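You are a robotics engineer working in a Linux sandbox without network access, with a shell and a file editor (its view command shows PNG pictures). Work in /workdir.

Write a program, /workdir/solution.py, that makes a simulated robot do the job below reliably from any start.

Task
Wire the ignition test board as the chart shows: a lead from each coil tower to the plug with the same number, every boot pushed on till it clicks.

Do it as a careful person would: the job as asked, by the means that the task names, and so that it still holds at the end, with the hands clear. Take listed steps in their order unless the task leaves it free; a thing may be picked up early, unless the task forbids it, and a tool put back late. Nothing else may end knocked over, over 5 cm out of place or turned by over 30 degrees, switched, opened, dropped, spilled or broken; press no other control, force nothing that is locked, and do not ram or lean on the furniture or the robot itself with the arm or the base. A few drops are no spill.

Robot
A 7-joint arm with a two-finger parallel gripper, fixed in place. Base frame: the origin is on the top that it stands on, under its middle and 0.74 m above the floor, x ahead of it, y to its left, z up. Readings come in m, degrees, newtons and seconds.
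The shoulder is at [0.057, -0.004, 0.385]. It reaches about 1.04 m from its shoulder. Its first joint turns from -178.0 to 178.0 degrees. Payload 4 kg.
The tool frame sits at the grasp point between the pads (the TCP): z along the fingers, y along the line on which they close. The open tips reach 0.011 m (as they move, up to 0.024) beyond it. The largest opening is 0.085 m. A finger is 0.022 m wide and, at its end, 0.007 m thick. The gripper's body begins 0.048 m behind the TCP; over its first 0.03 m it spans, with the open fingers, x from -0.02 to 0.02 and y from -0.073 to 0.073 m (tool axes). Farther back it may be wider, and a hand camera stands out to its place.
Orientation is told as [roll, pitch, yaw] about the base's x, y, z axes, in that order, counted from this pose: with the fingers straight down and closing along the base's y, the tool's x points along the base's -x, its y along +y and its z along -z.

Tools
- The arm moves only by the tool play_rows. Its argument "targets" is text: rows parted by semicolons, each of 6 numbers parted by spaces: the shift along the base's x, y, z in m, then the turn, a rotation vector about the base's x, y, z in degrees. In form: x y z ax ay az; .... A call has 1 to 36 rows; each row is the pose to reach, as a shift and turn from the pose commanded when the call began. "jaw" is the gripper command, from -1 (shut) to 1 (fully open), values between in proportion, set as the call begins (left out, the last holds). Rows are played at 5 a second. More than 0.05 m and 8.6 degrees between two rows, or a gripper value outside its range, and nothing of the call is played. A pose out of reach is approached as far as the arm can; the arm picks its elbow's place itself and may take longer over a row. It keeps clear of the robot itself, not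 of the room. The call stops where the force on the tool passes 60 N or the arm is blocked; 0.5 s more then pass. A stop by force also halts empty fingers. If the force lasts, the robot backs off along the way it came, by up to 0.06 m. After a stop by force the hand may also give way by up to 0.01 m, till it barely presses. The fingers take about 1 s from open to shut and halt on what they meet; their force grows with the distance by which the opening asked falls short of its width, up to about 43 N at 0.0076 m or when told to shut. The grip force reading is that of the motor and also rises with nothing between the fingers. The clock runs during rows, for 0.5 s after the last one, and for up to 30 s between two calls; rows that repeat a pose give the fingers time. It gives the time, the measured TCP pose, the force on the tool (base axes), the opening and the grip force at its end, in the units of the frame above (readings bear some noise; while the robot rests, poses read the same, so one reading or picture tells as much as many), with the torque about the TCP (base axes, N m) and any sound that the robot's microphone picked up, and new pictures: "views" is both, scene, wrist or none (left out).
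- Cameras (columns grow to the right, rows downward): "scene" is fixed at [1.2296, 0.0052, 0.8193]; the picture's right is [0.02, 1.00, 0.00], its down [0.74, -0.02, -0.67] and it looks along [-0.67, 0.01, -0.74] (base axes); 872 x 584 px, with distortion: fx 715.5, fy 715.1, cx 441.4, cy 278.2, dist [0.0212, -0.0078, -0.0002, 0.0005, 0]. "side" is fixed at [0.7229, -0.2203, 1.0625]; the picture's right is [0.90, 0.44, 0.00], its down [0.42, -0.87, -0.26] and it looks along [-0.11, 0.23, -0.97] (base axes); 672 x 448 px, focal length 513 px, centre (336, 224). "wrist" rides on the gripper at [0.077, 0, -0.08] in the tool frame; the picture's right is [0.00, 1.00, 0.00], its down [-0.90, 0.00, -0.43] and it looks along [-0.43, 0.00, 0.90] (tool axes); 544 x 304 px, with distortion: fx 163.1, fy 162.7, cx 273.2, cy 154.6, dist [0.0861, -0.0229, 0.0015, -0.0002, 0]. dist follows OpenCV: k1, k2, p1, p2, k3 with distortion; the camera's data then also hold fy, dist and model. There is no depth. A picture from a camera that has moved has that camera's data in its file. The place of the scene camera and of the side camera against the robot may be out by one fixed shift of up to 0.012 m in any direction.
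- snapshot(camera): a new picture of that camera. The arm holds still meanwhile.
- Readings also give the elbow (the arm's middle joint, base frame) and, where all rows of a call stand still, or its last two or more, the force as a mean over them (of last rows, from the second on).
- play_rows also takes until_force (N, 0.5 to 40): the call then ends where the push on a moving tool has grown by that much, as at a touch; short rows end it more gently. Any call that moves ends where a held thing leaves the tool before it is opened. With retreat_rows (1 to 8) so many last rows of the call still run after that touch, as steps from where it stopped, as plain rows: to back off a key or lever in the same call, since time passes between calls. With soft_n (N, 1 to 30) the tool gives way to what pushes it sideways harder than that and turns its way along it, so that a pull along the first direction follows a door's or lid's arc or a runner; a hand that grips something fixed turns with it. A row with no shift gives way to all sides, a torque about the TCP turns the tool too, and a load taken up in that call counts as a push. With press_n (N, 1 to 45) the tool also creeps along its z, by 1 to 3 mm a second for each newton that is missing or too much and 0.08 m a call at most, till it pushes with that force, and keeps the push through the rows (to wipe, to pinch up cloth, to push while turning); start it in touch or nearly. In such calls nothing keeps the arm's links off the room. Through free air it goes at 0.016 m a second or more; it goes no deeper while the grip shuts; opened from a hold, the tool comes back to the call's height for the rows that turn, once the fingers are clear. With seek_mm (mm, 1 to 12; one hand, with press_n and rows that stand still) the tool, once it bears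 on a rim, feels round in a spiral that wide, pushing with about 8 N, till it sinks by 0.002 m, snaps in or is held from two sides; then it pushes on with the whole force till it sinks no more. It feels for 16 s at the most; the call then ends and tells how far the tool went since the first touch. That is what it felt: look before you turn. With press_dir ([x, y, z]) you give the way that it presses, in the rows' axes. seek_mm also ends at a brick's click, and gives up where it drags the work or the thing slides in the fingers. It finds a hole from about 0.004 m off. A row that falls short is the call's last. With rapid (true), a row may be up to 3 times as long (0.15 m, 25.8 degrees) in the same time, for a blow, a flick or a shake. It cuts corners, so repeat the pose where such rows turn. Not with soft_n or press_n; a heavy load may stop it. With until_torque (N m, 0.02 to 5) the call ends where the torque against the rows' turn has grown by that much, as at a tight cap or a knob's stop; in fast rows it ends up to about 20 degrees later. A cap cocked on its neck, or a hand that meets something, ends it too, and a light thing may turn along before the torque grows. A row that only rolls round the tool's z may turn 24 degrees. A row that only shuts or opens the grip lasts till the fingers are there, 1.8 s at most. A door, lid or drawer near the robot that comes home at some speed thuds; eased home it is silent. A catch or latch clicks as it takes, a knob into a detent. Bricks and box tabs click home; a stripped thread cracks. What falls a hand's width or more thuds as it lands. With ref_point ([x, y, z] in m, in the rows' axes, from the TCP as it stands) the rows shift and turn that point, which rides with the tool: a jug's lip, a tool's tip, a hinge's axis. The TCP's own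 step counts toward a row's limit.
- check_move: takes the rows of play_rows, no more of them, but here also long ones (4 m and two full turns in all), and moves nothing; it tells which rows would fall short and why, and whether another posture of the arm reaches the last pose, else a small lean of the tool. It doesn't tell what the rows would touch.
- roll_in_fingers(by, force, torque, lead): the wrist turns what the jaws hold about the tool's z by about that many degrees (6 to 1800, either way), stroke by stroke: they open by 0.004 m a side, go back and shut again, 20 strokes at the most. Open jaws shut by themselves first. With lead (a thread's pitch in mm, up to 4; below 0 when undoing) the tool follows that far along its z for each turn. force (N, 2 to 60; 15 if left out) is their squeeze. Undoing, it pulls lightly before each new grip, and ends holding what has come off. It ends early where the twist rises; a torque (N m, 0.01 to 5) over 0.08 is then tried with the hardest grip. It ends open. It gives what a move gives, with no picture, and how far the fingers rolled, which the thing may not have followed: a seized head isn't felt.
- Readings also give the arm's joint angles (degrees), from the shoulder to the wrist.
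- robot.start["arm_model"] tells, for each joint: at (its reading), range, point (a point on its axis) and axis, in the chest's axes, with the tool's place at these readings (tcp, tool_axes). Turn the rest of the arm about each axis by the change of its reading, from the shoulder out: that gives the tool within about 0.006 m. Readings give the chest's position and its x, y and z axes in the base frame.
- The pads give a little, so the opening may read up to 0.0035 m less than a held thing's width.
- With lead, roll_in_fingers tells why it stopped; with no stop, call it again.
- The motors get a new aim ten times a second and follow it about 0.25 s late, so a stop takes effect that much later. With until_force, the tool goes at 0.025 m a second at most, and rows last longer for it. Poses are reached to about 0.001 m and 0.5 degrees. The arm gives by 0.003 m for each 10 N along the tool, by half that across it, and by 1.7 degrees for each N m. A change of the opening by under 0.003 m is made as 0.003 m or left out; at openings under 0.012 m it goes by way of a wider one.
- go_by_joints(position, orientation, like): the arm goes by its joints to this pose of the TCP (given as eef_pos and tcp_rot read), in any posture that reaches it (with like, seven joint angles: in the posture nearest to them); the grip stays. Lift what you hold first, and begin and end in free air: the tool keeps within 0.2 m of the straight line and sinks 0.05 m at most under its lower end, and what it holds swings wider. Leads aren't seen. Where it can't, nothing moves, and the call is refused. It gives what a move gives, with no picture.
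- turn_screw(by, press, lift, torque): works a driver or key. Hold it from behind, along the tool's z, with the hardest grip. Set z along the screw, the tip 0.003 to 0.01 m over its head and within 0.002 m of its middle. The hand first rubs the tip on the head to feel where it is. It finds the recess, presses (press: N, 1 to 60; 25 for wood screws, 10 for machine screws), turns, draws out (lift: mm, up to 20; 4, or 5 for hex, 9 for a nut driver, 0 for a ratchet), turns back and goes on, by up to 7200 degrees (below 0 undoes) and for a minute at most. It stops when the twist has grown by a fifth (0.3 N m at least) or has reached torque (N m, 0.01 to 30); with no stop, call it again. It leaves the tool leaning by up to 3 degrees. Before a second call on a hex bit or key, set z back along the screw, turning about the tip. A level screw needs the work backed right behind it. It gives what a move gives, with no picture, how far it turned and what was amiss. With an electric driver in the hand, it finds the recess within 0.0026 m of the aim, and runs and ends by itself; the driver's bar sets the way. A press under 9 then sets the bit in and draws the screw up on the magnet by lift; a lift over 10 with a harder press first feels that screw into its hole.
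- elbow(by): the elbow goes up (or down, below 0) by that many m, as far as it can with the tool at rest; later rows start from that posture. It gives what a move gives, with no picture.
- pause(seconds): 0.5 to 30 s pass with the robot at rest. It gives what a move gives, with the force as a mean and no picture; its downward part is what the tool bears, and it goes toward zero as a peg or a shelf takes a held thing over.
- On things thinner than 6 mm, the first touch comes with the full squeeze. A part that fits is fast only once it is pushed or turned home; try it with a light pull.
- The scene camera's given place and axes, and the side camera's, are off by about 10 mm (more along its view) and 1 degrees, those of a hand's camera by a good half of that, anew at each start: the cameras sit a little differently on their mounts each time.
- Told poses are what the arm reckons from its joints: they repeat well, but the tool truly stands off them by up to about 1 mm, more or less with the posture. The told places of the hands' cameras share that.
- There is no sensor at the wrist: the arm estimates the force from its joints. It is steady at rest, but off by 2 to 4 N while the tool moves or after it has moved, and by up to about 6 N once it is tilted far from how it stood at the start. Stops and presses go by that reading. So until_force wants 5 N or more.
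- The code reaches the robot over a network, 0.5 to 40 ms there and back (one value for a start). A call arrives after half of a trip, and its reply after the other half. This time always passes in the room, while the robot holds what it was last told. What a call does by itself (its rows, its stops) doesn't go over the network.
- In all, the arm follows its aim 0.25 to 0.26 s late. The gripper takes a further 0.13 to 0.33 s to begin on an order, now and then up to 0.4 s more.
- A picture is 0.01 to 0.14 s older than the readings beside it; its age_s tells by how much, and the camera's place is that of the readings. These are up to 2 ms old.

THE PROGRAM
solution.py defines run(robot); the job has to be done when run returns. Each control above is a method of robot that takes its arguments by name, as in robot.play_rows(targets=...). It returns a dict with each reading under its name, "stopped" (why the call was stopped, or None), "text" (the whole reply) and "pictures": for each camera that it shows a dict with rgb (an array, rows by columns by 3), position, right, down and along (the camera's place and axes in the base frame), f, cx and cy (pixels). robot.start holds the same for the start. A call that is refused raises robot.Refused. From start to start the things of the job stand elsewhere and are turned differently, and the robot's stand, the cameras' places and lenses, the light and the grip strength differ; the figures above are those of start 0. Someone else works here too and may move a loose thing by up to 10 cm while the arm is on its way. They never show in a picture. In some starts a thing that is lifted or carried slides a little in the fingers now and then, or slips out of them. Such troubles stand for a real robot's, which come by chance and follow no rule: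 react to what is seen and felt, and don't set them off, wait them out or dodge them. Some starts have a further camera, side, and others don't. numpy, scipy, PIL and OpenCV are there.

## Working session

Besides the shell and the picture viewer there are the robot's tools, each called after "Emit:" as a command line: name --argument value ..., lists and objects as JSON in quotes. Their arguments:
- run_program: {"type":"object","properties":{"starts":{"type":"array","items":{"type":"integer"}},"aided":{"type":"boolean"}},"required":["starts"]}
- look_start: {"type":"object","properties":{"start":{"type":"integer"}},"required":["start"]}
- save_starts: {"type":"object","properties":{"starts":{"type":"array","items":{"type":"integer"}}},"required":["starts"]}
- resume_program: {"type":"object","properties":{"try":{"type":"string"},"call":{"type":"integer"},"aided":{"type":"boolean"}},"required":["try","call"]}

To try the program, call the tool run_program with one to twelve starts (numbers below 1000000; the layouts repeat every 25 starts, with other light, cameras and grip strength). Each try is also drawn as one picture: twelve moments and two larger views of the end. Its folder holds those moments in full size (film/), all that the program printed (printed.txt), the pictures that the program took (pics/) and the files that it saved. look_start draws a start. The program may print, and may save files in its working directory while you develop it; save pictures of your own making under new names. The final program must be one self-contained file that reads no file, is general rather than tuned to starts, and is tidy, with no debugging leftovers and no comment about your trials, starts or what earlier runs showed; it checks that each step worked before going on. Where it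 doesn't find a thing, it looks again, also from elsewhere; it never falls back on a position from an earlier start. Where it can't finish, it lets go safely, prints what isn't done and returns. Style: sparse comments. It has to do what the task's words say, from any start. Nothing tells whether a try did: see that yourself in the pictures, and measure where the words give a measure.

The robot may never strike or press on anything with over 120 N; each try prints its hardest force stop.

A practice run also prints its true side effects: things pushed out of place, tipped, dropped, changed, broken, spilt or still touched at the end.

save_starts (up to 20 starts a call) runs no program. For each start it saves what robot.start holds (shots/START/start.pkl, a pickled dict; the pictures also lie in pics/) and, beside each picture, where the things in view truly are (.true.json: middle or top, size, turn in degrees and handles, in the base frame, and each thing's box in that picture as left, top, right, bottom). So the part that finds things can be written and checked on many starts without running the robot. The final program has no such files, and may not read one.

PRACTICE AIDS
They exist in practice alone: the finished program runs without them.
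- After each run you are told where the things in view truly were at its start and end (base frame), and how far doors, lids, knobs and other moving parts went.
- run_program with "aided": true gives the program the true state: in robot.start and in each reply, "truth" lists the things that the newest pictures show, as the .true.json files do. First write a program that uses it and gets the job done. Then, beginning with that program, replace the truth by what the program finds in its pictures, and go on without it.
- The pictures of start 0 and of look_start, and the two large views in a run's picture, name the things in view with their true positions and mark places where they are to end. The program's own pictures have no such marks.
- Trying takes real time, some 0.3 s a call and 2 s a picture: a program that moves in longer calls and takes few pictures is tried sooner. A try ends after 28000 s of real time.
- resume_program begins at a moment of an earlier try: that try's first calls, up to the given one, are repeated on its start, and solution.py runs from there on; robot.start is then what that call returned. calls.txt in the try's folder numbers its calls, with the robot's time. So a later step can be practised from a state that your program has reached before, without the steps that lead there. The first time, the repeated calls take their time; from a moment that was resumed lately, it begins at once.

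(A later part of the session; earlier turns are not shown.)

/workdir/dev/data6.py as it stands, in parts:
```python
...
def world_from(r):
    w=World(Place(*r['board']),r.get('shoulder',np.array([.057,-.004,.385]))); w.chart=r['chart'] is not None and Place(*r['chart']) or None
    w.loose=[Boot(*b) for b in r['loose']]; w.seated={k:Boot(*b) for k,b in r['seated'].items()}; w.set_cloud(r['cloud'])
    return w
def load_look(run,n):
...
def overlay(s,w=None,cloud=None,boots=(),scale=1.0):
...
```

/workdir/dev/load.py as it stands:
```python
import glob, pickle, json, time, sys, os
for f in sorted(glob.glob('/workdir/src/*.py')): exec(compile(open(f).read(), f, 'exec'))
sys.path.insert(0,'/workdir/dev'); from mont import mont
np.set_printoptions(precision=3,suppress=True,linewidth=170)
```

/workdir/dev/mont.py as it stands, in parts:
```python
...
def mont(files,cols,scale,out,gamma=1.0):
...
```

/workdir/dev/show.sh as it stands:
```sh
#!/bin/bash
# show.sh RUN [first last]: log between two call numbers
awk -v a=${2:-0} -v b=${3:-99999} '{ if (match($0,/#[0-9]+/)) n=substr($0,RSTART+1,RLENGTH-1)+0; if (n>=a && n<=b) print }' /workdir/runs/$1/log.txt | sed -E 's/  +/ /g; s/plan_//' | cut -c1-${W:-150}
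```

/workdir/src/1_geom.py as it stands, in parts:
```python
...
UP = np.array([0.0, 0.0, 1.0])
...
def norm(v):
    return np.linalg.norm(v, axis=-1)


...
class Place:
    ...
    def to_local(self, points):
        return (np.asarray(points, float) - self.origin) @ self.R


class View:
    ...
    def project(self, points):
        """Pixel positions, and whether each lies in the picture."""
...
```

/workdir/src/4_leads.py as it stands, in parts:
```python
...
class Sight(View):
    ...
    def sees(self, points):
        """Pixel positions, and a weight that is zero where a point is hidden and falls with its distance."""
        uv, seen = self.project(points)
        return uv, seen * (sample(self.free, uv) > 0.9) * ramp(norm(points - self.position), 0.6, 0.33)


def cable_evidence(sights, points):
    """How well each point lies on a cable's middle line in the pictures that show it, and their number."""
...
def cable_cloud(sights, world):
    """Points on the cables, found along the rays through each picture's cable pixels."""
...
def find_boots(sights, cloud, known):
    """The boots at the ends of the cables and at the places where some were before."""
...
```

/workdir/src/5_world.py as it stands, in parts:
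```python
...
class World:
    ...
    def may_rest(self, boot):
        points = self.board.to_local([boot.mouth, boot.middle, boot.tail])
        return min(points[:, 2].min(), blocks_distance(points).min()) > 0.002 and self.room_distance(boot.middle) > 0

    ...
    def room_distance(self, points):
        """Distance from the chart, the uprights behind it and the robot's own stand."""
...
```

```bash
cd /workdir; W=135 dev/show.sh 028_start2
```

```text
numbers (3, 1, 2, 4) 2.22
numbers (1, 2, 3, 4) 1.15
chart [-12 15 0] 0.53
 L1 #40 t53 n6: b[20 -2 1]11P b[25 10 1]10P g[30 11 1]9P g[26 -4 1]8P
START 1 #40 t53 sb0 mv0
 L2 #48 t62 n4: b[25 10 1]11P b[20 -2 1]11P g[26 -4 1]8P g[30 11 1]9P
 fitting g[26 -4 1] 1.6 at [26 -5 3] (0.9) h-128 dip45 s-23 spot[27 -8 0]
 spy #66 in hand 1 -0 1 tilt 2
 L3 #108 t171 n6: b[25 10 1]10P g[31 11 1]9P
FINISH black 1 #108 t171 sb0 mv0
 L4 #131 t207 n6: b[21 -7 3]10S b[25 10 1]9 g[31 11 1]8
 fitting b[21 -7 3] 0.4 at [20 -8 4] (0.2) h-56 dip45 mid[5 -10 17]
 spy #143 in hand -2 -0 0 tilt 2
 L5 #164 t272 n6: b[-26 -10 1]9 g[-20 -9 1]8 b[25 10 1]9 g[31 11 1]8
START 2 #164 t272 sb0 mv0
 L6 #175 t288 n4: b[24 10 1]11 g[30 12 1]8 b[-26 -10 1]9 g[-20 -9 1]8
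 fitting g[30 12 1] inf
 L7 #191 t311 n5: b[25 10 1]10P g[30 11 1]8P b[-26 -10 1]9 g[-20 -9 1]8
 fetch g[30 11 1] 4.5 at [37 -11 3] mid[37 -8 36] to[18 -16 4] way-143
 L8 #232 t380 n6: b[41 -8 1]11P g[36 -1 1]8P b[-26 -10 1]9 g[-20 -9 1]8
START 2 #232 t380 sb0 mv1
 L9 #240 t390 n4: b[41 -8 1]11P g[36 -1 1]8P b[-26 -10 1]9 g[-20 -9 1]8
 fitting g[36 -1 1] 1.8 at [35 -1 2] (1.1) h135 dip45 s30 spot[18 12 0]
 spy #258 in hand 3 1 0 tilt 2
 L10 #279 t469 n6: b[-26 -10 1]9 g[-20 -9 1]8
FINISH black 2 #279 t469 sb0 mv0
 L11 #296 t495 n6: b[-26 -10 1]10P b[-39 -10 1]9 g[-20 -9 1]8P g[-33 -11 1]8
 L12 #310 t513 n6: b[-26 -10 1]10P b[-39 -10 1]9 g[-20 -9 1]8P g[-33 -11 1]8
 L13 #327 t543 n6: b[-26 -10 1]10P b[-39 -10 1]9 g[-20 -9 1]8P g[-33 -11 1]8
FINISH black 2 #327 t543 sb1 mv0
 L14 #340 t563 n6: b[-26 -10 1]10P g[-33 -11 1]8 g[-20 -9 1]8P b[-39 -10 1]9
 shift g[-3 -3 8] 1.9 at [-8 -11 20] mid[1 12 31] to[14 9 12] way-52
 ! #349 play row 5: the arm was blocked; the commanded pose i [-7 -10 20] [ 8 -2 -11] 0.006
 ! #350 play row 6: the arm was blocked; the commanded pose i [-8 -7 19] [ 16 8 -13] 0.006
 ! #351 play row 4: the arm was blocked; the commanded pose i [-7 -10 20] [ 9 -2 -11] 0.006
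 run FAILED #351 t588 [-8 -11 27]->[14 9 12] w0.006
 put_back #351 t588 w0.006 at [-7 -10 20]
 ! #352 play [-7 -10 20] [ 10 -1 -13] 0.006
 L15 #369 t622 n6: g[-19 -9 2]7P b[-26 -10 1]10P b[-39 -10 1]9 g[-33 -11 1]8
 L16 #381 t638 n6: b[-26 -10 1]10P b[-39 -10 1]9 g[-33 -11 1]8 g[-19 -9 2]7P
FINISH black 2 #381 t638 sb2 mv0
 L17 #398 t664 n6: b[-26 -10 1]11P g[-20 -9 1]7P g[-32 -11 2]7 b[-39 -10 1]9
 shift g[-3 -3 8] 2.6 at [-5 -10 22] mid[9 -7 28] to[10 10 12] way134
 ! #411 play row 5: the arm was blocked; the commanded pose i [-5 -10 23] [ 6 -2 -12] 0.0057
 ! #412 play row 7: the arm was blocked; the commanded pose i [-3 -12 23] [ 10 -7 -16] 0.0057
 ! #413 play row 3: the arm was blocked; the commanded pose i [-5 -10 24] [ 8 -2 -13] 0.0057
 run FAILED #413 t698 [-5 -10 29]->[10 10 12] w0.0057
 put_back #413 t698 w0.0057 at [-5 -10 24]
 ! #414 play [-5 -10 24] [ 6 -2 -14] 0.0057
 L18 #435 t739 n6: b[-26 -10 1]11P b[-39 -10 1]9 g[-20 -9 1]7P g[-32 -11 2]7
 L19 #447 t757 n6: b[-26 -10 1]11P b[-39 -10 1]9 g[-20 -9 1]7P g[-32 -11 2]7
FINISH black 2 #447 t757 sb3 mv0
 L20 #462 t777 n6: b[-26 -10 1]9P g[-20 -9 1]7P g[-32 -12 2]7 b[-39 -10 1]9
 shift g[-3 -3 8] 1.4 at [-6 -10 22] mid[10 -13 27] to[20 -9 13] way33
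 ! #470 play row 5: the arm was blocked; the commanded pose i [-5 -10 23] [ 5 -1 -10] 0.0057
 ! #471 play row 8: the arm was blocked; the commanded pose i [-3 -13 22] [ 4 -8 -11] 0.0057
 ! #472 play pop [-6 -10 30] [ 0 1 -1] 0.0057
 run FAILED #472 t803 [-6 -10 29]->[20 -9 13] w0.0057
 put_back #472 t803 w0.0057 at [-6 -10 30]
 looks off black[-10 -12 8] 0.11 #496 t840
 looks off black[-10 -12 8] 0.16 #506 t852
 L21 #506 t852 n6: b[-12 -10 5]8 g[-20 -9 2]8P b[-26 -10 1]9P b[-39 -10 1]9 g[-32 -12 2]7
 L22 #518 t872 n6: b[-26 -10 1]9P b[-39 -10 1]9 b[-12 -10 5]8 g[-20 -9 2]8P g[-32 -12 2]7
FINISH black 1 #518 t872 sb4 mv0
 L23 #530 t890 n4: b[-26 -10 1]10P b[-38 -10 1]9 b[-12 -10 5]9 g[-33 -11 1]8 g[-20 -9 1]7P
 fitting b[-12 -10 5] 3.1 at [-13 -11 6] (2.6) h-56 dip25 mid[2 -8 22]
 spy #542 in hand 0 -1 -0 tilt 1
 L24 #566 t970 n6: g[-20 -9 1]7P b[-26 -10 1]10P b[-38 -10 1]9 g[-33 -11 1]8
FINISH black 2 #566 t970 sb0 mv0
 L25 #581 t990 n6: g[-20 -9 2]8P b[-25 -10 1]7P b[-38 -10 1]9 g[-33 -11 1]8
 L26 #596 t1010 n6: b[-38 -10 1]9 g[-20 -9 2]8P g[-33 -11 1]8 b[-25 -10 1]7P
 L27 #611 t1034 n6: b[-38 -10 1]9 g[-20 -9 2]8P g[-33 -11 1]8 b[-25 -10 1]7P
FINISH black 2 #611 t1034 sb1 mv0
 L28 #623 t1052 n6: g[-19 -9 2]7P b[-38 -10 1]9 g[-33 -11 1]8 b[-25 -10 1]7P
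 shift g[-3 -3 8] 0.9 at [5 8 15] mid[7 8 30] to[11 7 10] way35
 L29 #662 t1124 n6: g[-20 -9 1]7P b[-38 -10 1]9 g[-33 -11 1]8 b[-25 -10 1]7P
 L30 #682 t1154 n6: b[-38 -10 1]9 g[-33 -11 1]8 b[-25 -10 1]7P g[-20 -9 1]7P
FINISH black 2 #682 t1154 sb1 mv1
 L31 #698 t1182 n6: b[-38 -10 1]9 g[-33 -11 1]8 b[-25 -10 1]7P g[-20 -9 1]7P
 shift g[-3 -3 8] 6.6 at [5 5 19] mid[22 1 22] to[16 -8 12] way-156
 L32 #737 t1270 n6: b[16 -4 3]9S b[-38 -10 1]9 g[-33 -11 1]8 b[-25 -10 1]7P g[-20 -9 1]7P
 L33 #755 t1301 n6: b[-38 -10 1]9 b[16 -4 3]9S g[-33 -11 1]8 b[-25 -10 1]7P g[-20 -9 1]7P
FINISH black 2 #755 t1301 sb1 mv2
 L34 #766 t1315 n4: b[16 -4 3]10S b[-38 -10 1]9 g[-33 -11 1]8 b[-25 -10 1]7P g[-20 -9 1]7P
 fitting b[16 -4 3] 1.6 at [15 -4 4] (1.0) h-56 dip25 mid[13 -16 17]
 spy #780 in hand 1 -1 -1 tilt 2
 L35 #801 t1380 n6: g[-20 -9 1]7P b[-38 -10 1]9 g[-33 -11 1]8 b[-25 -10 1]7P
START 3 #801 t1380 sb0 mv0
 L36 #827 t1418 n6: b[-39 -10 1]11 b[-26 -10 1]10P g[-20 -9 1]8P g[-33 -11 1]7
 L37 #839 t1443 n5: b[-26 -10 1]11P b[-39 -10 1]10P g[-20 -9 1]8P g[-33 -11 1]8P
 fetch g[-20 -9 1] 6.3 at [-13 -31 2] mid[-9 9 55] to[48 -13 4] way-26
 L38 #885 t1536 n6: b[24 -7 1]10P g[25 -12 1]8P b[-39 -10 1]10P g[-33 -11 1]8P
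START 3 #885 t1536 sb0 mv1
 L39 #893 t1548 n4: b[24 -7 1]10P g[25 -12 1]8P b[-39 -10 1]10P g[-33 -11 1]8P
 fitting g[25 -12 1] 2.3 at [26 -12 2] (1.6) h135 dip45 s30 spot[19 13 0]
 spy #917 in hand -0 1 -0 tilt 4
 L40 #938 t1631 n6: b[11 16 3]10 b[-39 -10 1]10P g[-33 -11 1]8P
FINISH black 3 #938 t1631 sb0 mv0
 L41 #949 t1652 n4: b[11 16 3]11 b[-39 -10 1]10P g[-33 -11 1]8P
 fitting b[11 16 3] 0.6 at [12 16 3] (0.3) h-56 dip45 mid[15 3 17]
 spy #962 in hand 1 0 -1 tilt 2
 L42 #993 t1730 n6: b[-39 -10 1]10P g[-33 -11 1]8P
START 4 #993 t1730 sb0 mv0
 way cost 7.1 [-24 -10 17]->[-25 -23 24] #997 t1740
 way cost 13.6 [-24 -10 17]->[-19 -22 21] #997 t1740
 L43 #1007 t1760 n6: b[-39 -10 1]10P g[-33 -12 1]7P
 way cost 4.6 [-37 -13 10]->[-31 -29 8] #1014 t1774
 way cost 15.1 [-24 -13 8]->[-30 -27 10] #1016 t1777
 way cost 9.6 [-24 -13 8]->[-29 -31 8] #1016 t1777
 way cost 15.5 [-24 -13 8]->[-35 -27 7] #1016 t1777
 way cost 7.8 [-24 -13 8]->[-27 -35 15] #1016 t1777
 L44 #1034 t1811 n5: b[-39 -9 1]10P g[-33 -11 1]8P
 fetch g[-33 -11 1] 9.1 at [-33 -33 3] mid[4 -15 55] to[18 5 4] way136
 L45 #1072 t1895 n6: b[34 -15 1]10P g[23 -17 1]8P
START 4 #1072 t1895 sb0 mv1
 L46 #1083 t1909 n4: b[34 -15 1]11P g[23 -17 1]8P
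 fitting g[23 -17 1] 6.1 at [23 -17 3] (4.6) h-32 dip15 s83 spot[14 14 0]
 spy #1096 in hand 1 -0 -0 tilt 0
 L47 #1122 t1979 n6: b[11 8 3]8S
FINISH black 4 #1122 t1979 sb0 mv0
 L48 #1135 t2003 n4: b[11 8 4]10S
 fitting b[11 8 4] 0.8 at [11 8 5] (0.5) h-32 dip35 mid[16 -9 17]
 spy #1146 in hand 1 -0 -2 tilt 2
 L49 #1180 t2085 n6: 
END #1180 t2085 real 2203 cpu 212 joints 129 b1 b2 b3 b4 g1 g2 g3 g4
```

```bash
cd /workdir; W=135 dev/show.sh 028_start19
```

```text
numbers (3, 1, 2, 4) 2.36
numbers (1, 2, 3, 4) 1.64
chart [-6 12 0] 0.65
 L1 #36 t53 n6: b[-41 -11 1]12 b[-28 5 1]11P g[-35 -14 1]8 g[-22 5 1]8P
START 4 #36 t53 sb0 mv0
 L2 #44 t63 n4: b[-28 5 1]11P g[-22 6 1]8P b[-41 -11 1]12 g[-35 -14 1]8
 fitting g[-22 6 1] 1.0 at [-22 5 2] (0.6) h57 dip52 s162 spot[-22 4 0]
 spy #58 in hand 0 -1 1 tilt 1
 L3 #83 t137 n6: b[-19 3 3]11S b[-41 -11 1]12 g[-35 -14 1]8
FINISH black 4 #83 t137 sb0 mv0
 L4 #93 t153 n4: b[-19 3 3]11S b[-41 -11 1]12 g[-35 -14 1]8
 fitting b[-19 3 3] 0.5 at [-19 1 4] (0.3) h-134 dip25 mid[-5 -8 17]
 spy #106 in hand 1 0 1 tilt 0
 L5 #127 t221 n6: g[24 0 2]7 b[20 4 1]7 b[-41 -11 1]12 g[-35 -14 1]8
START 3 #127 t221 sb0 mv0
 L6 #136 t233 n4: b[-41 -11 1]11P g[-35 -14 1]8P g[24 0 2]7 b[20 4 1]7
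 fitting g[-35 -14 1] 1.9 at [-35 -14 3] (1.5) h33 dip45 s138 spot[-25 5 0]
 spy #147 in hand 2 -0 2 tilt 1
 L7 #169 t300 n6: b[-15 8 3]10S g[24 0 2]7 b[20 4 1]7
FINISH black 3 #169 t300 sb0 mv0
 L8 #179 t316 n4: b[-15 8 4]11S g[24 0 2]7 b[20 4 1]7
 fitting b[-15 8 4] 3.0 at [-16 7 4] (1.7) h-110 dip45 mid[-16 -3 17]
 spy #191 in hand -0 0 1 tilt 0
 L9 #213 t388 n6: g[24 0 2]7 b[20 4 1]7
START 2 #213 t388 sb0 mv0
 L10 #229 t413 n6: b[34 -1 1]11P b[20 4 1]11P g[25 0 1]9P g[40 -1 1]8P
 L11 #243 t436 n5: b[34 -1 1]11P g[25 0 1]8P g[40 -1 1]8P b[20 4 1]8P
 fetch g[25 0 1] 4.0 at [21 -21 3] mid[-4 -17 46] to[-42 -16 4] way-148
 L12 #274 t506 n6: b[-17 -12 2]9P g[-21 -12 1]9P b[34 -1 1]11P g[40 -1 1]8P
START 2 #274 t506 sb0 mv1
 L13 #282 t518 n4: g[-21 -12 1]9P b[-17 -12 2]9P b[34 -1 1]11P g[40 -1 1]8P
 fitting g[-21 -12 1] 3.8 at [-22 -13 3] (3.2) h-110 dip35 s133 spot[-23 6 0]
 spy #298 in hand -0 -0 1 tilt 1
 L14 #323 t606 n6: b[34 -1 1]11P g[40 -1 1]8P
FINISH black 2 #323 t606 sb0 mv0
 L15 #335 t629 n6: b[-16 -14 4]10S b[34 -1 1]11P g[40 -1 1]8P
 fitting b[-16 -14 4] 0.6 at [-17 -14 5] (0.3) h-158 dip25 mid[-17 -15 22]
 spy #345 in hand -0 -0 0 tilt 1
 L16 #366 t696 n6: b[34 -1 1]11P g[40 -1 1]8P
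START 1 #366 t696 sb0 mv0
 L17 #383 t731 n6: b[34 -1 1]11P g[40 -1 1]8P
 L18 #399 t759 n5: b[34 -1 1]9P g[40 -1 1]8P
 fetch g[40 -1 1] 5.2 at [37 -24 2] mid[-3 -18 43] to[-18 -13 4] way-12
 take FAILED #416 t796 w0.0228
 L19 #435 t824 n6: b[34 -1 1]12P g[40 -1 1]8P
START 1 #435 t824 sb1 mv0
 L20 #452 t850 n6: b[34 -1 1]12P g[40 -1 1]8P
 L21 #465 t867 n5: b[34 -1 1]11P g[40 -1 1]9P
 fetch g[40 -1 1] 5.2 at [38 -24 3] mid[4 -4 54] to[-18 -13 4] way-31
 L22 #509 t954 n6: b[-41 -8 1]11P g[-39 -1 1]8P
START 1 #509 t954 sb1 mv1
 L23 #518 t968 n4: b[-41 -8 1]8P g[-39 -1 1]7P
 fitting g[-39 -1 1] 2.5 at [-37 -1 2] (1.2) h33 dip52 s138 spot[-21 5 0]
 spy #533 in hand -1 -0 2 tilt 0
 L24 #557 t1050 n6: 
FINISH black 1 #557 t1050 sb0 mv0
 L25 #583 t1091 n6: 
 L26 #603 t1129 n6: 
 L27 #619 t1151 n6: 
FINISH black 1 #619 t1151 sb1 mv0
 way cost 6.7 [-10 -1 17]->[9 10 23] #634 t1170
 way cost 12.8 [-10 -1 17]->[12 13 24] #634 t1170
 L28 #636 t1175 n6: 
 shift g[3 3 8] 1.1 at [-2 10 16] mid[-9 7 31] to[-15 4 10] way-154
 ! #645 play pop [-7 8 31] [2 2 1] 0.006
 run FAILED #647 t1203 [-2 10 23]->[-15 4 10] w0.006
 put_back #647 t1203 w0.006 at [-2 10 23]
 looks off grey[3 3 8] 0.21 #669 t1243
 looks off grey[3 3 8] 0.16 #679 t1255
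 L29 #679 t1255 n6: b[-1 5 7]7
 L30 #693 t1276 n6: g[-18 13 4]7 g[-10 13 5]7P b[-1 5 7]7P
START 1 #693 t1276 sb2 mv0
 L31 #703 t1290 n5: g[0 10 1]8P g[-7 13 3]7 g[-18 13 4]7 b[-1 5 7]7P g[-10 13 5]7
 fetch g[-10 13 5] 6.5 at [-14 6 4] mid[-26 0 43] to[-21 -19 4] way-77
 L32 #740 t1371 n6: g[-26 5 1]8P b[-10 -9 4]8P
START 1 #740 t1371 sb2 mv1
 L33 #749 t1386 n4: g[-26 5 1]8P b[-10 -9 4]8P
 fitting g[-26 5 1] 7.8 at [-27 4 3] (5.0) h-2 dip52 s-118 spot[-21 -8 0]
 spy #766 in hand 1 -1 1 tilt 3
 L34 #794 t1476 n6: 
FINISH black 1 #794 t1476 sb0 mv0
 L35 #808 t1496 n6: b[16 8 4]10S
 fitting b[16 8 4] 0.8 at [16 7 4] (0.2) h-98 dip45 mid[11 1 37]
 spy #821 in hand -0 0 0 tilt 0
 L36 #842 t1576 n6: 
END #842 t1576 real 1867 cpu 166 joints 71 b1 b2 b3 b4 g1 g2 g3 g4
```

```bash
cd /workdir; for s in 14 15 16 17 18 7; do echo "== $s"; W=130 dev/show.sh 028_start$s | grep -v -E '^ L|spy|^numbers' ; done
```

```text
== 14
chart [-8 11 0] 0.62
START 4 #35 t45 sb0 mv0
 fitting g[-21 -3 1] 0.9 at [-21 -5 2] (0.6) h57 dip52 s162 spot[-22 4 0]
FINISH black 4 #81 t135 sb0 mv0
 fitting b[-20 -4 2] 0.5 at [-19 -6 4] (0.3) h-122 dip45 mid[-5 -10 17]
START 3 #128 t218 sb0 mv0
 fitting g[-31 5 1] 3.1 at [-30 5 3] (2.6) h33 dip52 s149 spot[-25 5 0]
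FINISH black 3 #182 t320 sb0 mv0
 fitting b[-25 -5 3] 0.4 at [-25 -7 4] (0.2) h-122 dip45 mid[-18 -16 17]
 way cost 5.4 [-12 2 21]->[-23 -11 8] #196 t349
START 2 #242 t432 sb0 mv0
 fetch g[26 -13 1] 6.5 at [27 -35 3] mid[6 -8 63] to[-45 -7 4] way-169
START 2 #313 t558 sb0 mv1
 fitting g[-22 -8 1] 5.8 at [-23 -8 2] (3.8) h-122 dip52 s131 spot[-19 9 0]
FINISH black 2 #371 t667 sb0 mv0
 fitting b[-12 -16 6] 0.2 at [-12 -16 7] (0.1) h-110 dip45 mid[-8 -15 17]
START 1 #426 t764 sb0 mv0
 fetch g[35 3 1] 4.2 at [32 -21 3] mid[-11 -18 45] to[-18 -13 4] way-19
START 1 #486 t880 sb0 mv1
 fitting g[-40 -3 1] 1.6 at [-39 -4 3] (1.1) h33 dip52 s138 spot[-21 5 0]
FINISH black 1 #533 t977 sb0 mv0
 fitting b[-14 10 3] 0.8 at [-14 9 4] (0.6) h-146 dip5 mid[-10 0 17]
END #577 t1056 real 1224 cpu 97 joints 62 b1 b2 b3 b4 g1 g2 g3 g4
== 15
chart [-4 15 0] 0.67
START 4 #39 t55 sb0 mv0
 fitting g[-37 -10 1] 1.5 at [-37 -11 3] (1.0) h69 dip45 s174 spot[-23 -1 0]
 ! #70 play seek row 3: it sank and bears again, or is held from [4 -2 10] [0 0 4] 0.0216
 ! #72 play uf25 row 7: F changed by as much as was asked; the co snap [3 -1 9] [-3 -3 4] 0.0216
FINISH black 4 #106 t184 sb0 mv0
 fitting b[-16 -6 4] 0.4 at [-16 -7 5] (0.2) h-134 dip35 mid[-3 -10 17]
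START 3 #156 t281 sb0 mv0
 fitting g[-20 0 2] 2.8 at [-19 1 4] (2.2) h9 dip45 s-127 spot[-24 -18 0]
 ! #173 play uf12 row 4: F changed by as much as was asked; the co [-19 1 4] [-1 0 2] 0.0371
 ! #184 play seek row 3: it sank and bears again, or is held from [-1 3 11] [0 0 2] 0.022
 ! #186 play uf25 row 8: F changed by as much as was asked; the co snap [-1 3 10] [0 1 0] 0.022
FINISH black 3 #221 t400 sb0 mv0
 fitting b[-21 -13 3] 0.4 at [-21 -13 5] (0.3) h-134 dip25 mid[-9 -13 17]
START 2 #267 t484 sb0 mv0
START 2 #301 t538 sb1 mv0
 fetch g[29 -1 1] 4.1 at [20 -22 3] mid[11 4 45] to[-21 -19 4] way-87
START 2 #368 t656 sb1 mv1
 fitting g[-20 4 1] 2.7 at [-21 4 3] (2.0) h-110 dip35 s144 spot[-23 6 0]
FINISH black 2 #419 t763 sb0 mv0
 fitting b[-21 -4 4] 0.4 at [-21 -5 5] (0.2) h-134 dip25 mid[-20 -15 17]
START 1 #463 t849 sb0 mv0
 fetch g[30 11 1] 3.6 at [35 -9 3] mid[-4 -18 45] to[-18 -13 4] way-25
START 1 #543 t995 sb0 mv1
 fitting g[-39 -7 1] 2.0 at [-38 -7 2] (0.7) h69 dip52 s174 spot[-23 5 0]
FINISH black 1 #601 t1095 sb0 mv0
 fitting b[-9 -4 4] 2.2 at [-10 -5 5] (0.9) h-170 dip52 mid[-21 -8 17]
END #656 t1215 real 1425 cpu 107 joints 68 b1 b2 b3 b4 g1 g2 g3 g4
== 16
chart [-6 18 0] 0.61
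START 1 #42 t57 sb0 mv0
 fitting g[27 -11 1] 1.2 at [27 -12 3] (0.7) h135 dip52 s30 spot[23 17 0]
FINISH black 1 #87 t142 sb0 mv0
 fitting b[9 2 4] 0.5 at [10 2 5] (0.3) h-32 dip52 mid[10 -5 17]
START 2 #133 t230 sb0 mv0
 fitting g[38 8 1] inf
 fetch g[38 8 1] 3.8 at [45 -14 3] mid[37 -11 35] to[21 8 4] way104
START 2 #188 t335 sb0 mv1
 fitting g[28 -15 1] 3.3 at [27 -14 3] (2.2) h135 dip52 s41 spot[15 16 0]
FINISH black 2 #244 t444 sb0 mv0
 fitting b[-4 -19 2] 0.4 at [-3 -18 4] (0.3) h-44 dip25 mid[-3 -15 17]
START 3 #306 t550 sb0 mv0
 fetch g[-20 5 1] 6.1 at [-21 -19 3] mid[0 18 45] to[18 -16 4] way-92
START 3 #378 t697 sb0 mv1
 fitting g[18 9 1] 5.3 at [18 8 3] (3.1) h135 dip45 s41 spot[20 14 0]
FINISH black 3 #428 t794 sb0 mv0
 fitting b[8 11 4] 0.8 at [8 11 5] (0.5) h-44 dip45 mid[11 -6 27]
START 4 #482 t896 sb0 mv0
 way cost 7.8 [-35 -3 19]->[-20 -16 14] #489 t912
 way cost 5.2 [-29 -9 14]->[-34 -3 9] #502 t937
 way cost 11.9 [-29 -9 14]->[-26 -6 11] #502 t937
 way cost 4.9 [-29 -9 14]->[-30 -3 11] #502 t937
 way cost 4.8 [-29 -9 14]->[-32 0 12] #502 t937
 fetch g[-37 5 1] 4.6 at [-37 -18 3] mid[5 -12 54] to[18 -16 4] way-159
 way cost 4.2 [-28 -13 11]->[-32 -19 7] #515 t973
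START 4 #554 t1050 sb0 mv1
 fitting g[40 -12 1] 8.2 at [40 -12 3] (5.9) h-32 dip15 s72 spot[15 15 0]
 ! #590 play uf7.0 row 11: F changed by as much as was asked; the c [8 -6 10] [ 1 -6 1] 0.0333
 SNAG #590 t1115
 backed out #594 t1134 [14 5 29]
FINISH black 4 #631 t1200 sb0 mv0
 fitting b[16 -3 2] 0.7 at [15 -4 4] (0.5) h-56 dip25 mid[23 -9 17]
END #684 t1298 real 1547 cpu 124 joints 75 b1 b2 b3 b4 g1 g2 g3 g4
== 17
chart [-5 15 0] 0.68
START 4 #37 t50 sb0 mv0
 fitting g[-20 3 1] 1.0 at [-20 2 3] (0.6) h56 dip45 s161 spot[-22 4 0]
FINISH black 4 #82 t132 sb0 mv0
 fitting b[-17 -2 3] 0.4 at [-17 -4 4] (0.3) h-135 dip35 mid[-4 -8 17]
START 3 #126 t207 sb0 mv0
 fitting g[-39 -3 1] 1.3 at [-39 -3 3] (0.9) h56 dip52 s161 spot[-27 1 0]
FINISH black 3 #176 t299 sb0 mv0
 fitting b[-24 -3 3] 0.4 at [-23 -5 5] (0.2) h-123 dip35 mid[-10 -9 17]
START 2 #219 t376 sb0 mv0
 fetch g[25 3 1] 3.8 at [20 -17 3] mid[10 7 45] to[-21 -19 4] way-82
START 2 #282 t481 sb0 mv1
 fitting g[-23 3 1] 1.3 at [-23 2 3] (0.9) h-111 dip35 s143 spot[-21 10 0]
FINISH black 2 #347 t595 sb0 mv0
 fitting b[-6 8 4] 8.0 at [-4 8 7] (1.3) h-135 dip45 mid[-3 -1 32]
START 1 #393 t686 sb0 mv0
 fetch g[43 5 1] 3.9 at [35 -17 3] mid[3 -1 55] to[-18 -16 4] way-35
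START 1 #464 t816 sb0 mv1
 fitting g[-36 0 1] 1.2 at [-35 -1 3] (0.7) h56 dip52 s161 spot[-20 9 0]
FINISH black 1 #517 t909 sb0 mv0
 fitting b[-17 9 4] 0.3 at [-16 8 5] (0.2) h-123 dip45 mid[-14 -3 17]
END #563 t994 real 1243 cpu 93 joints 53 b1 b2 b3 b4 g1 g2 g3 g4
== 18
chart [6 18 0] 0.60
START 4 #42 t60 sb0 mv0
 fitting g[-26 -10 1] 1.4 at [-26 -11 3] (0.8) h-75 dip45 s179 spot[-21 -5 0]
FINISH black 4 #92 t163 sb0 mv0
 fitting b[-4 8 3] 0.8 at [-4 9 3] (0.6) h44 dip45 mid[-1 7 22]
START 3 #137 t250 sb0 mv0
 fitting g[-19 5 1] 3.2 at [-20 3 3] (2.6) h68 dip52 s162 spot[-23 -6 0]
FINISH black 3 #192 t358 sb0 mv0
 fitting b[-16 5 3] 0.4 at [-16 4 5] (0.3) h-123 dip25 mid[-6 -4 17]
START 2 #231 t443 sb0 mv0
START 2 #256 t479 sb1 mv0
 fetch g[33 2 1] 5.1 at [20 -16 3] mid[10 6 49] to[-30 -16 4] way-132
START 2 #335 t624 sb1 mv1
 fitting g[-28 5 1] 3.2 at [-28 5 3] (2.0) h-111 dip35 s143 spot[-19 9 0]
FINISH black 2 #384 t723 sb0 mv0
 fitting b[-8 -7 4] 1.2 at [-8 -8 6] (1.2) h-111 dip45 mid[-6 -11 17]
START 1 #435 t812 sb0 mv0
 fetch g[25 -2 1] 6.7 at [20 -22 3] mid[10 4 55] to[-30 -19 4] way-129
REFUSED 487 go_by_joints it found no way there; nothing moved
REFUSED 489 go_by_joints it found no way there; nothing moved
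REFUSED 491 go_by_joints it found no way there; nothing moved
START 1 #531 t979 sb0 mv1
 fitting g[-19 0 2] 1.7 at [-20 -1 3] (1.1) h44 dip52 s160 spot[-17 12 0]
FINISH black 1 #581 t1073 sb0 mv0
 fitting b[-9 -2 4] 0.8 at [-10 -3 6] (0.3) h-147 dip35 mid[-21 -8 27]
END #632 t1168 real 1406 cpu 107 joints 71 b1 b2 b3 b4 g1 g2 g3 g4
== 7
chart [6 17 0] 0.51
chart [6 17 0] 0.56
START 1 #39 t55 sb0 mv0
 fitting g[26 2 1] 1.4 at [26 2 3] (0.9) h-105 dip45 s0 spot[27 1 0]
FINISH black 1 #87 t143 sb0 mv0
 fitting b[22 0 4] 0.5 at [21 -1 5] (0.2) h-69 dip45 mid[-5 -7 17]
START 2 #125 t217 sb0 mv0
 fitting g[40 -8 1] 2.1 at [40 -9 2] (1.1) h146 dip52 s41 spot[18 12 0]
REFUSED 169 go_by_joints it found no way there; nothing moved
FINISH black 2 #181 t322 sb0 mv0
 fitting b[3 -5 7] 6.2 at [2 -5 8] (4.2) h-57 dip15 mid[9 -3 37]
 ! #210 play seek row 3: it sank and bears again, or is held from [-3 -13 10] [-1 -3 -4] 0.0189
 ! #211 play [-3 -13 10] [ 3 -7 -10] 0.0189
 ! #212 play uf25 snap [-3 -13 9] [-8 -2 15] 0.0189
START 3 #245 t445 sb0 mv0
START 3 #274 t483 sb1 mv0
 way cost 12.6 [-13 -18 18]->[-19 8 15] #278 t490
 way cost 8.7 [-24 -23 8]->[-16 6 14] #299 t521
 way cost 7.1 [-17 -19 12]->[-15 2 11] #317 t552
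 fetch g[-18 6 1] 7.0 at [-21 -17 3] mid[13 -12 36] to[18 -19 4] way-119
START 3 #364 t643 sb1 mv1
 fitting g[22 3 1] 6.5 at [21 2 3] (4.5) h134 dip45 s18 spot[20 9 0]
FINISH black 3 #415 t745 sb0 mv0
 fitting b[6 10 4] 2.3 at [6 10 6] (0.7) h-45 dip45 mid[4 -5 32]
START 4 #460 t837 sb0 mv0
 fetch g[-33 13 1] 5.9 at [-29 -8 3] mid[-13 8 39] to[42 -13 4] way-42
START 4 #535 t987 sb0 mv1
 fitting g[21 -15 1] 15.5 at [22 -15 3] (7.1) h86 dip45 s-18 spot[25 -13 0]
 ! #572 play seek row 3: it sank and bears again, or is held from [3 -2 11] [-2 1 7] 0.0225
 push FAILED #573 t1067
 put_back #587 t1098 w0.0225 at [22 -15 10]
START 4 #634 t1180 sb1 mv1
 fitting g[21 -15 1] 8.2 at [22 -16 3] (6.1) h86 dip52 s-29 spot[24 -9 0]
 ! #667 play seek row 3: it sank and bears again, or is held from [3 -1 11] [0 1 2] 0.0216
 ! #669 play uf25 row 7: F changed by as much as was asked; the co snap [3 -1 10] [5 0 3] 0.0213
FINISH black 4 #713 t1313 sb0 mv0
 fitting b[20 -10 3] 4.4 at [21 -10 3] (0.3) h-33 dip15 mid[26 -9 17]
END #757 t1397 real 1763 cpu 141 joints 78 b1 b2 b3 b4 g1 g2 g3 g4
```

```bash
cd /workdir; cat dev/data6.py | head -80; cat dev/spy.py; cat dev/landing.py; ls dev
```

```text
exec(open('/workdir/dev/load.py').read())
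def load6(s):
    L=pickle.load(open(f'/workdir/runs/006_start{s}/log.pkl','rb'))
    f=f'/workdir/dev/cal6_{s}.pkl'
    if not os.path.exists(f):
        e,b=calibrate([p for p in L['P'] if p],Place(*L['rough'])); pickle.dump((e,b.pose),open(f,'wb'))
    e,b=pickle.load(open(f,'rb'))
    truth=json.load(open(glob.glob(f'/workdir/shots/{s}/pics/*scene.true.json')[0]))['things']
    return [View(p,e) for p in L['P'] if p],[View(p,e) for p in L['S'] if p],Place(*b),truth,L
def true_boots(things):
    out=[]
    for x in things:
        if 'boot' in x['name']:
            y=np.radians(x['yaw']+90); t=np.radians(x['tilt'])
            out.append(('black' if x['name'].startswith('long') else 'grey',np.array(x['centre']),heading(y),t,x.get('foot_top_z')))
    return out
def compare(boots,things):
    T=true_boots(things); used=set()
    for b in boots:
        k=min(range(len(T)),key=lambda i:norm(T[i][1]-b.middle)); kind,c,h,t,ft=T[k]
        d=b.middle-c
        if norm(d)>0.015 or kind!=b.kind: print('  FALSE',b.kind,b.middle,b.axis,round(b.quality,2),round(norm(d),3)); continue
        used.add(k); h=h*np.sign(h@b.axis)
        s=unit(np.cross(b.axis,UP)); u=np.cross(s,b.axis)
        print(f'  {b.kind:5} q {b.quality:.2f} along {d@b.axis*1e3:5.1f} side {d@s*1e3:5.1f} up {d@u*1e3:5.1f} yaw {np.degrees(np.arcsin(np.cross(h,unit(b.axis*[1,1,0]))[2])):5.1f} tilt {np.degrees(np.arccos(abs(b.axis[2]))):.0f}/{np.degrees(t):.0f} z {c[2]}')
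    return [T[i][:2] for i in range(len(T)) if i not in used]
def top(pts,b,boots=(),lines=(),zmax=.02):
    im=np.full((460,1300,3),255,'uint8')
    l=b.to_local(pts)
    f=lambda p:(int(650+p[0]*1000),int(140-p[1]*1000))
    cv2.rectangle(im,f((-.17,-.167)),f((.17,.073)),(200,200,200))
    for p in np.vstack([TOWERS,PLUGS]): cv2.circle(im,f(p),6,(200,160,0),1)
    for p in l[np.argsort(l[:,2])]:
        c=cv2.applyColorMap(np.uint8([[np.clip((p[2]+.004)/(zmax+.004),0,1)*255]]),cv2.COLORMAP_JET)[0,0][::-1]
        cv2.circle(im,f(p),2,tuple(int(x) for x in c),-1)
    for x in boots:
        cv2.line(im,f(b.to_local(x.tail)),f(b.to_local(x.mouth)),(0,0,0) if x.kind=='black' else (150,150,150),9)
    for i,x in enumerate(lines):
        cv2.polylines(im,[np.int32([f(p) for p in b.to_local(x)])],False,[(255,0,255),(0,0,0),(0,120,0),(120,60,0)][i%4],1)
    return im
def world_from(r):
    w=World(Place(*r['board']),r.get('shoulder',np.array([.057,-.004,.385]))); w.chart=r['chart'] is not None and Place(*r['chart']) or None
    w.loose=[Boot(*b) for b in r['loose']]; w.seated={k:Boot(*b) for k,b in r['seated'].items()}; w.set_cloud(r['cloud'])
    return w
def load_look(run,n):
    L=pickle.load(open(f'/workdir/runs/{run}/look{n:02d}.pkl','rb')); b=Place(*L['after']['board'])
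    L['sights']=[Sight(p,L['error'],b) for p in L['pics']]; L['board']=b
    L['kin']=Kinematics(pickle.load(open(f'/workdir/runs/{run}/start.pkl','rb')))
    t={}
    for p in L['pics']:
        for x in p.get('truth') or []: t[(x['name'],tuple(np.round(x['centre'],2)))]=x
    L['truth']=list(t.values())
    return L
def overlay(s,w=None,cloud=None,boots=(),scale=1.0):
    im=cv2.resize(s.rgb,None,fx=scale,fy=scale,interpolation=cv2.INTER_CUBIC)
    f=lambda p:np.int32((s.project(np.asarray(p))[0]+.5)*scale)
    if w is not None: cloud=w.cloud; boots=w.loose
    if cloud is not None and len(cloud):
        for u in f(cloud)[s.project(cloud)[1]]: im[u[1],u[0]]=(255,255,0)
    for b in boots:
        if s.project(b.middle)[1]: cv2.line(im,tuple(f(b.tail)),tuple(f(b.mouth)),(255,0,0) if b.kind=='black' else (0,255,0),1)
    return im
exec(open('/workdir/dev/data6.py').read())
# spy.py RUN N [N...]: scene crop round the hand + wrist picture
ims=[]
for n in sys.argv[2:]:
    r=pickle.load(open(f'/workdir/runs/{sys.argv[1]}/spy{int(n):04d}.pkl','rb'))
    v=View(r['pics']['scene']); u=v.project(r['p'])[0].astype(int); x=np.clip(u[0]-136,0,872-272); y=np.clip(u[1]-90,0,584-152)
    ims+=[cv2.resize(v.rgb[y:y+152,x:x+272],None,fx=2,fy=2,interpolation=cv2.INTER_CUBIC),r['pics']['wrist']['rgb']]
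mont(ims,2,1.0,'/workdir/view/a.png')
exec(open('/workdir/dev/data6.py').read())
import re
rows=[]
for run in sys.argv[1:]:
    lines=open(f'/workdir/runs/{run}/log.txt').read().split('\n'); pend=None
    for k,l in enumerate(lines):
        m=re.search(r'plan_fitting g.* at \[(.*?)\].* h(-?\d+) dip(\d+) s(-?\d+) spot\[(.*?)\]',l)
        if m: pend=m; lastL=[int(x[1]) for x in map(lambda s:re.match(r' L(\d+)',s),lines[:k]) if x][-1]
        m=re.search(r'spy #(\d+) in hand.*tilt (\d+)',l)
        if m and pend:
            r=pickle.load(open(f'/workdir/runs/{run}/spy{int(m[1]):04d}.pkl','rb')); b=Place(*r['board'])
            L=pickle.load(open(f'/workdir/runs/{run}/look{lastL:02d}.pkl','rb')); sg=np.sign(b.to_local(L['after']['shoulder'])[0]); M=np.array([sg,1,1])
            T=[b.to_local(x['centre']) for x in r['truth'] if 'long' in x['name'] and x['tilt']<80 and abs(x['centre'][2]-.084)>.003]
            spot=np.array(pend[5].split(),float)/100; seat=b.to_local(r['p']+r['R']@r['grip'][1])
            a=lambda v:int(np.degrees(np.arctan2(v[1],v[0]*sg)))
            h=a(heading(np.radians(int(pend[2])))); s=a(heading(np.radians(int(pend[4])))); sp=a(spot-seat)
            g=min([x for x in L['after']['loose'] if x[0]=='grey'],key=lambda x:norm(b.to_local(x[1])-np.array(pend[1].split(),float)/100))
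            side=int(np.sign(r['grip'][2][0]))
            got=(a(T[0]-seat),int(norm((T[0]-seat)[:2])*100),int(T[0][2]*100)) if T else None
            wrap=lambda x:(x+180)%360-180
            toward=np.sign(wrap(h-sp))
            rows.append((abs(wrap(h-sp)),f"{run[1:3]}_{run[9:]:2} #{m[1]:3} axis0 {a(g[2]@b.R):4} h {h:4} dip {pend[3]} side {side:2} s {s:4} spot {sp:4} {norm((spot-seat)[:2])*100:.0f} | h-sp {abs(wrap(h-sp)):3} s-sp {int(toward*wrap(s-sp)):3} | err(to hand) {int(toward*wrap(got[0]-sp)) if got else None} r{got and got[1]} z{got and got[2]} tilt {m[2]}")); pend=None
for r in sorted(rows): print(r[1])
base0.py
cal6_0.pkl
cal6_1.pkl
cal6_12.pkl
cal6_5.pkl
calls.sh
data6.py
dry.py
e1.py
e10.py
e2.py
e3.py
e4.py
e5.py
e6.py
e7.py
e8.py
e9.py
elbows.py
fitgeo.py
grips.py
heights.py
hooks.py
kin0.py
landing.py
lays.py
load.py
mont.py
old_world.py
prof.py
replan.py
replan_cmp.py
rough.pkl
seeks.py
show.sh
spy.py
spy2.py
track.py
way.pkl
way.py
x0.py
```

```bash
cd /workdir; cat > dev/lost.py <<'E'
exec(open('/workdir/dev/data6.py').read())
# lost.py RUN LOOK...: true boots vs. believed, and the pictures of the look with the true black boots ringed
run=sys.argv[1]; ims=[]
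for n in map(int,sys.argv[2:]):
    L=load_look(run,n); b=L['board']; w=world_from(L['after'])
    print('L',n,[(x['name'][:4],(b.to_local(x['centre'])*100).round(1).tolist(),x['tilt']) for x in L['truth'] if 'boot' in x['name'] and x['tilt']>3])
    for s in L['sights']:
        im=overlay(s,w)
        for x in L['truth']:
            if x['name'].startswith('long') and x['tilt']>3:
                uv,ok=s.project(np.array(x['centre']))
                if ok: cv2.circle(im,tuple(np.int32(uv)),16,(255,0,255),1)
        ims.append(im)
mont(ims,3,0.9,'/workdir/view/a.png')
E
python3 dev/lost.py 028_start2 10 11
```

```text
L 10 [('long', [-38.7, -9.4, 0.9], 90), ('shor', [-32.8, -11.1, 1.1], 90), ('long', [-25.8, -9.8, 0.9], 90), ('shor', [-19.7, -8.8, 1.1], 90), ('long', [4.7, 12.9, 3.7], 31)]
L 11 [('long', [-38.7, -9.4, 0.9], 90), ('shor', [-32.8, -11.1, 1.1], 90), ('long', [-25.8, -9.8, 0.9], 90), ('shor', [-19.7, -8.8, 1.1], 90), ('long', [4.7, 12.9, 3.7], 31)]
```

View /workdir/view/a.png

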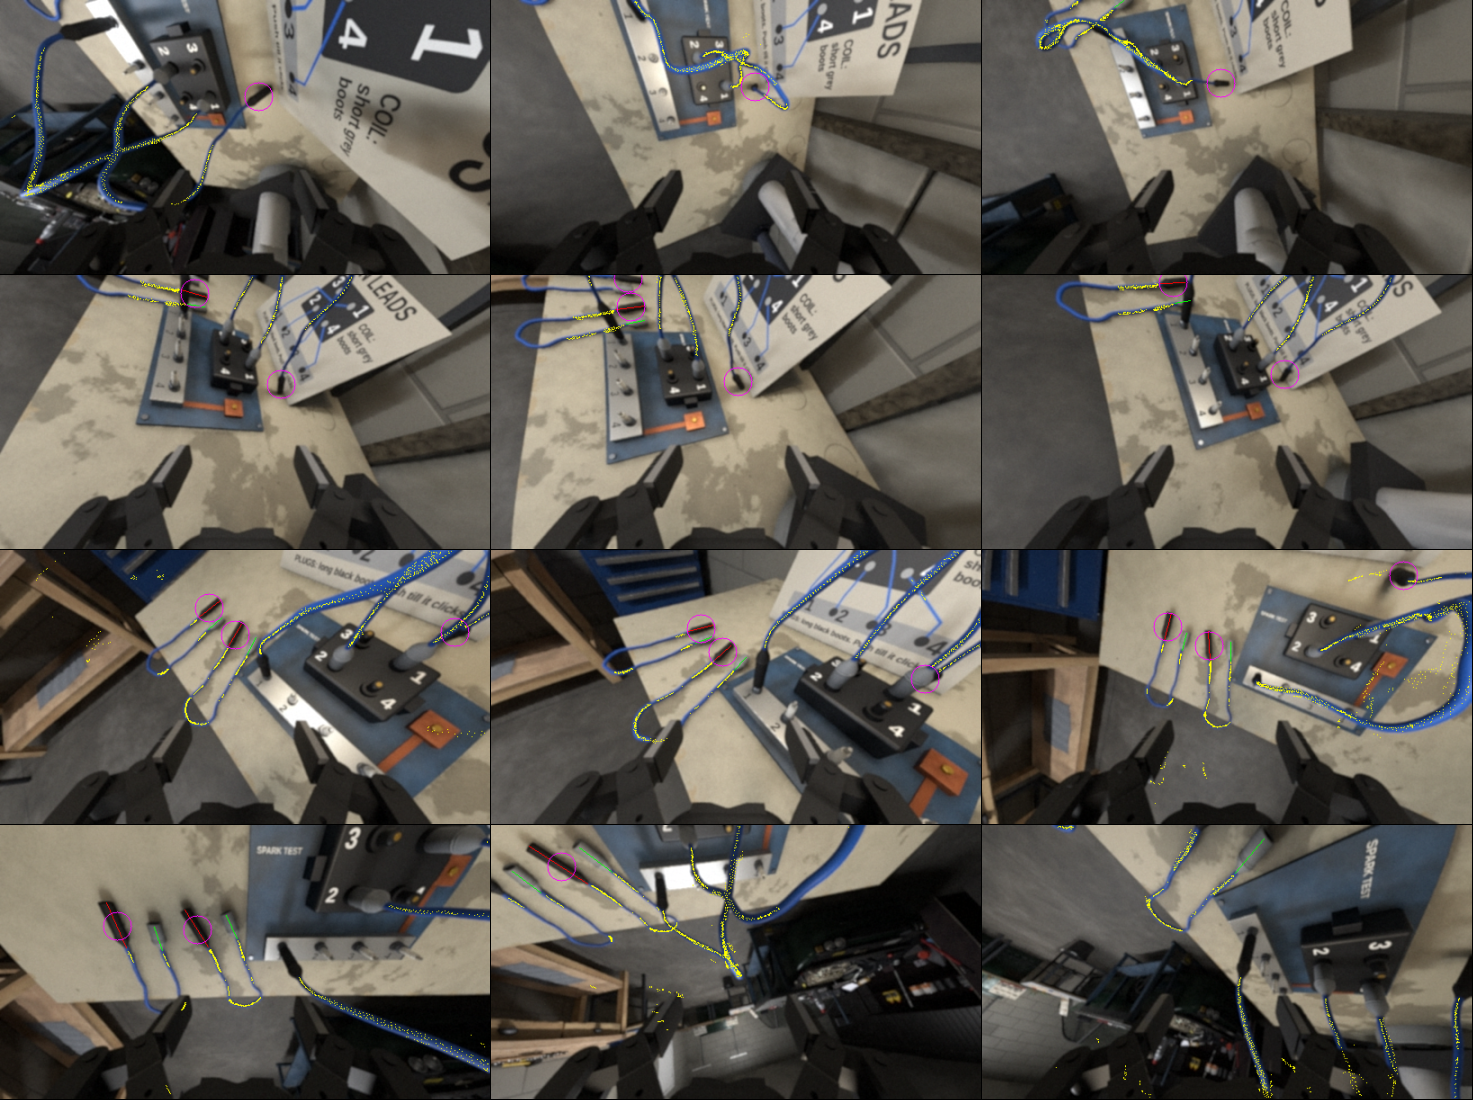

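```bash
cd /workdir; cat > /tmp/t.py <<'E'
exec(open('/workdir/dev/data6.py').read())
run=sys.argv[1]
for n in map(int,sys.argv[2:]):
    L=load_look(run,n); b=L['board']; w=world_from(L['before'])
    print('chart est',b.to_local(w.chart.origin),np.degrees(w.chart.yaw-b.yaw))
    for x in L['truth']:
        if 'chart' in x['name']: print(x['name'],b.to_local(x['centre']),x['yaw']-np.degrees(b.yaw),x['size'])
    T=[np.array(x['centre']) for x in L['truth'] if x['name'].startswith('long') and 3<x['tilt']<85]
    fresh=cable_cloud(L['sights'],w)
    for t in T:
        print('true',b.to_local(t),'room',w.room_distance(t),'cloud nearest',np.sort(norm(fresh-t))[:5],'count',cable_evidence(L['sights'],t[None])[1])
    for x in find_boots(L['sights'],fresh,w.loose): print(x.kind,b.to_local(x.middle),round(x.quality,2),w.may_rest(x))
E
python3 /tmp/t.py 028_start2 10 13; python3 /tmp/t.py 028_start19 24 25 26 27
```

```text
chart est [-0.125  0.153  0.   ] 6.217598895955321
wiring chart [-0.135  0.241  0.133] 6.164634241738668 [0.42, 0.193, 0.265]
true [0.047 0.129 0.037] room 0.04864422069596883 cloud nearest [0.132 0.134 0.136 0.137 0.138] count [3.888]
chart est [-0.125  0.153  0.   ] 6.217598895955321
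true [0.047 0.129 0.037] room 0.04864422069596883 cloud nearest [0.27  0.271 0.272 0.273 0.273] count [2.314]
chart est [-0.057  0.12   0.   ] -1.8776948517967231
wiring chart [-0.054  0.207  0.133] -1.9052689207971483 [0.42, 0.193, 0.265]
true [-0.     0.098  0.038] room 0.028734533679023254 cloud nearest [0.048 0.052 0.055 0.057 0.057] count [3.366]
black [-0.     0.1    0.035] 0.88 False
black [-0.035 -0.118  0.083] 0.82 True
black [-0.     0.1    0.035] 0.88 False
black [-0.035 -0.118  0.083] 0.82 True
black [ 0.037 -0.117  0.082] 0.76 True
chart est [-0.057  0.12   0.   ] -1.8776948517967231
wiring chart [-0.054  0.207  0.133] -1.9052689207971483 [0.42, 0.193, 0.265]
true [-0.     0.098  0.038] room 0.028734533679023254 cloud nearest [0.041 0.041 0.044 0.047 0.047] count [5.858]
black [-0.     0.098  0.038] 1.01 False
black [-0.     0.098  0.037] 1.0 False
black [ 0.069 -0.038  0.206] 0.75 True
black [ 0.038 -0.111  0.092] 0.75 True
black [ 0.043 -0.118  0.224] 0.66 True
chart est [-0.057  0.12   0.   ] -1.8776948517967231
wiring chart [-0.054  0.207  0.133] -1.9052689207971483 [0.42, 0.193, 0.265]
true [-0.     0.098  0.038] room 0.028734533679023254 cloud nearest [0.041 0.043 0.043 0.046 0.05 ] count [3.169]
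black [-0.035 -0.118  0.082] 0.92 True
black [ 0.105 -0.119  0.081] 0.92 True
black [ 0.035 -0.119  0.084] 0.73 True
black [0.    0.1   0.036] 0.75 False
black [0.    0.1   0.036] 0.75 False
black [ 0.105 -0.119  0.081] 0.92 True
black [-0.034 -0.118  0.082] 0.92 True
black [ 0.035 -0.12   0.084] 0.73 True
chart est [-0.057  0.12   0.   ] -1.8776948517967231
wiring chart [-0.054  0.207  0.133] -1.9052689207971483 [0.42, 0.193, 0.265]
true [-0.     0.098  0.038] room 0.028734533679023254 cloud nearest [0.604 0.605 0.605 0.606 0.606] count [0.]
```

```bash
cd /workdir; cat > /tmp/t.py <<'E'
exec(open('/workdir/dev/data6.py').read())
run=sys.argv[1]; n=int(sys.argv[2])
L=load_look(run,n); b=L['board']; w=world_from(L['before'])
t=[np.array(x['centre']) for x in L['truth'] if x['name'].startswith('long') and x['tilt']<85 and abs(x['centre'][2]-.084)>.003][0]
fresh=cable_cloud(L['sights'],w); ims=[]
for s in L['sights']:
    uv,wt=s.sees(t+.06*UP); print(wt,norm(t-s.position),b.to_local(s.position)); u=uv.astype(int); x=np.clip(u[0]-60,0,544-120); y=np.clip(u[1]-60,0,304-120)
    big=lambda im:cv2.resize(im[y:y+120,x:x+120],None,fx=2,fy=2,interpolation=cv2.INTER_CUBIC)
    ims.append(np.vstack([big(s.rgb),big(np.uint8(np.dstack([s.ridge]*3)*255)),big(overlay(s,cloud=fresh))]))
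mont(ims,6,1,'/workdir/view/a.png')
E
python3 /tmp/t.py 028_start2 10
```

```text
1.0 0.32711556548205484 [-0.117  0.191  0.313]
0.6682925213957466 0.4715489961652866 [-0.003 -0.087  0.453]
0.7113767306315728 0.4673979247657795 [0.103 0.143 0.501]
0.8239294249263335 0.4099737899014936 [ 0.282 -0.103  0.28 ]
0.9036913327559037 0.4010122203350193 [ 0.251 -0.014  0.351]
0.5973844719846247 0.47024007916062305 [ 0.18  -0.233  0.306]
```

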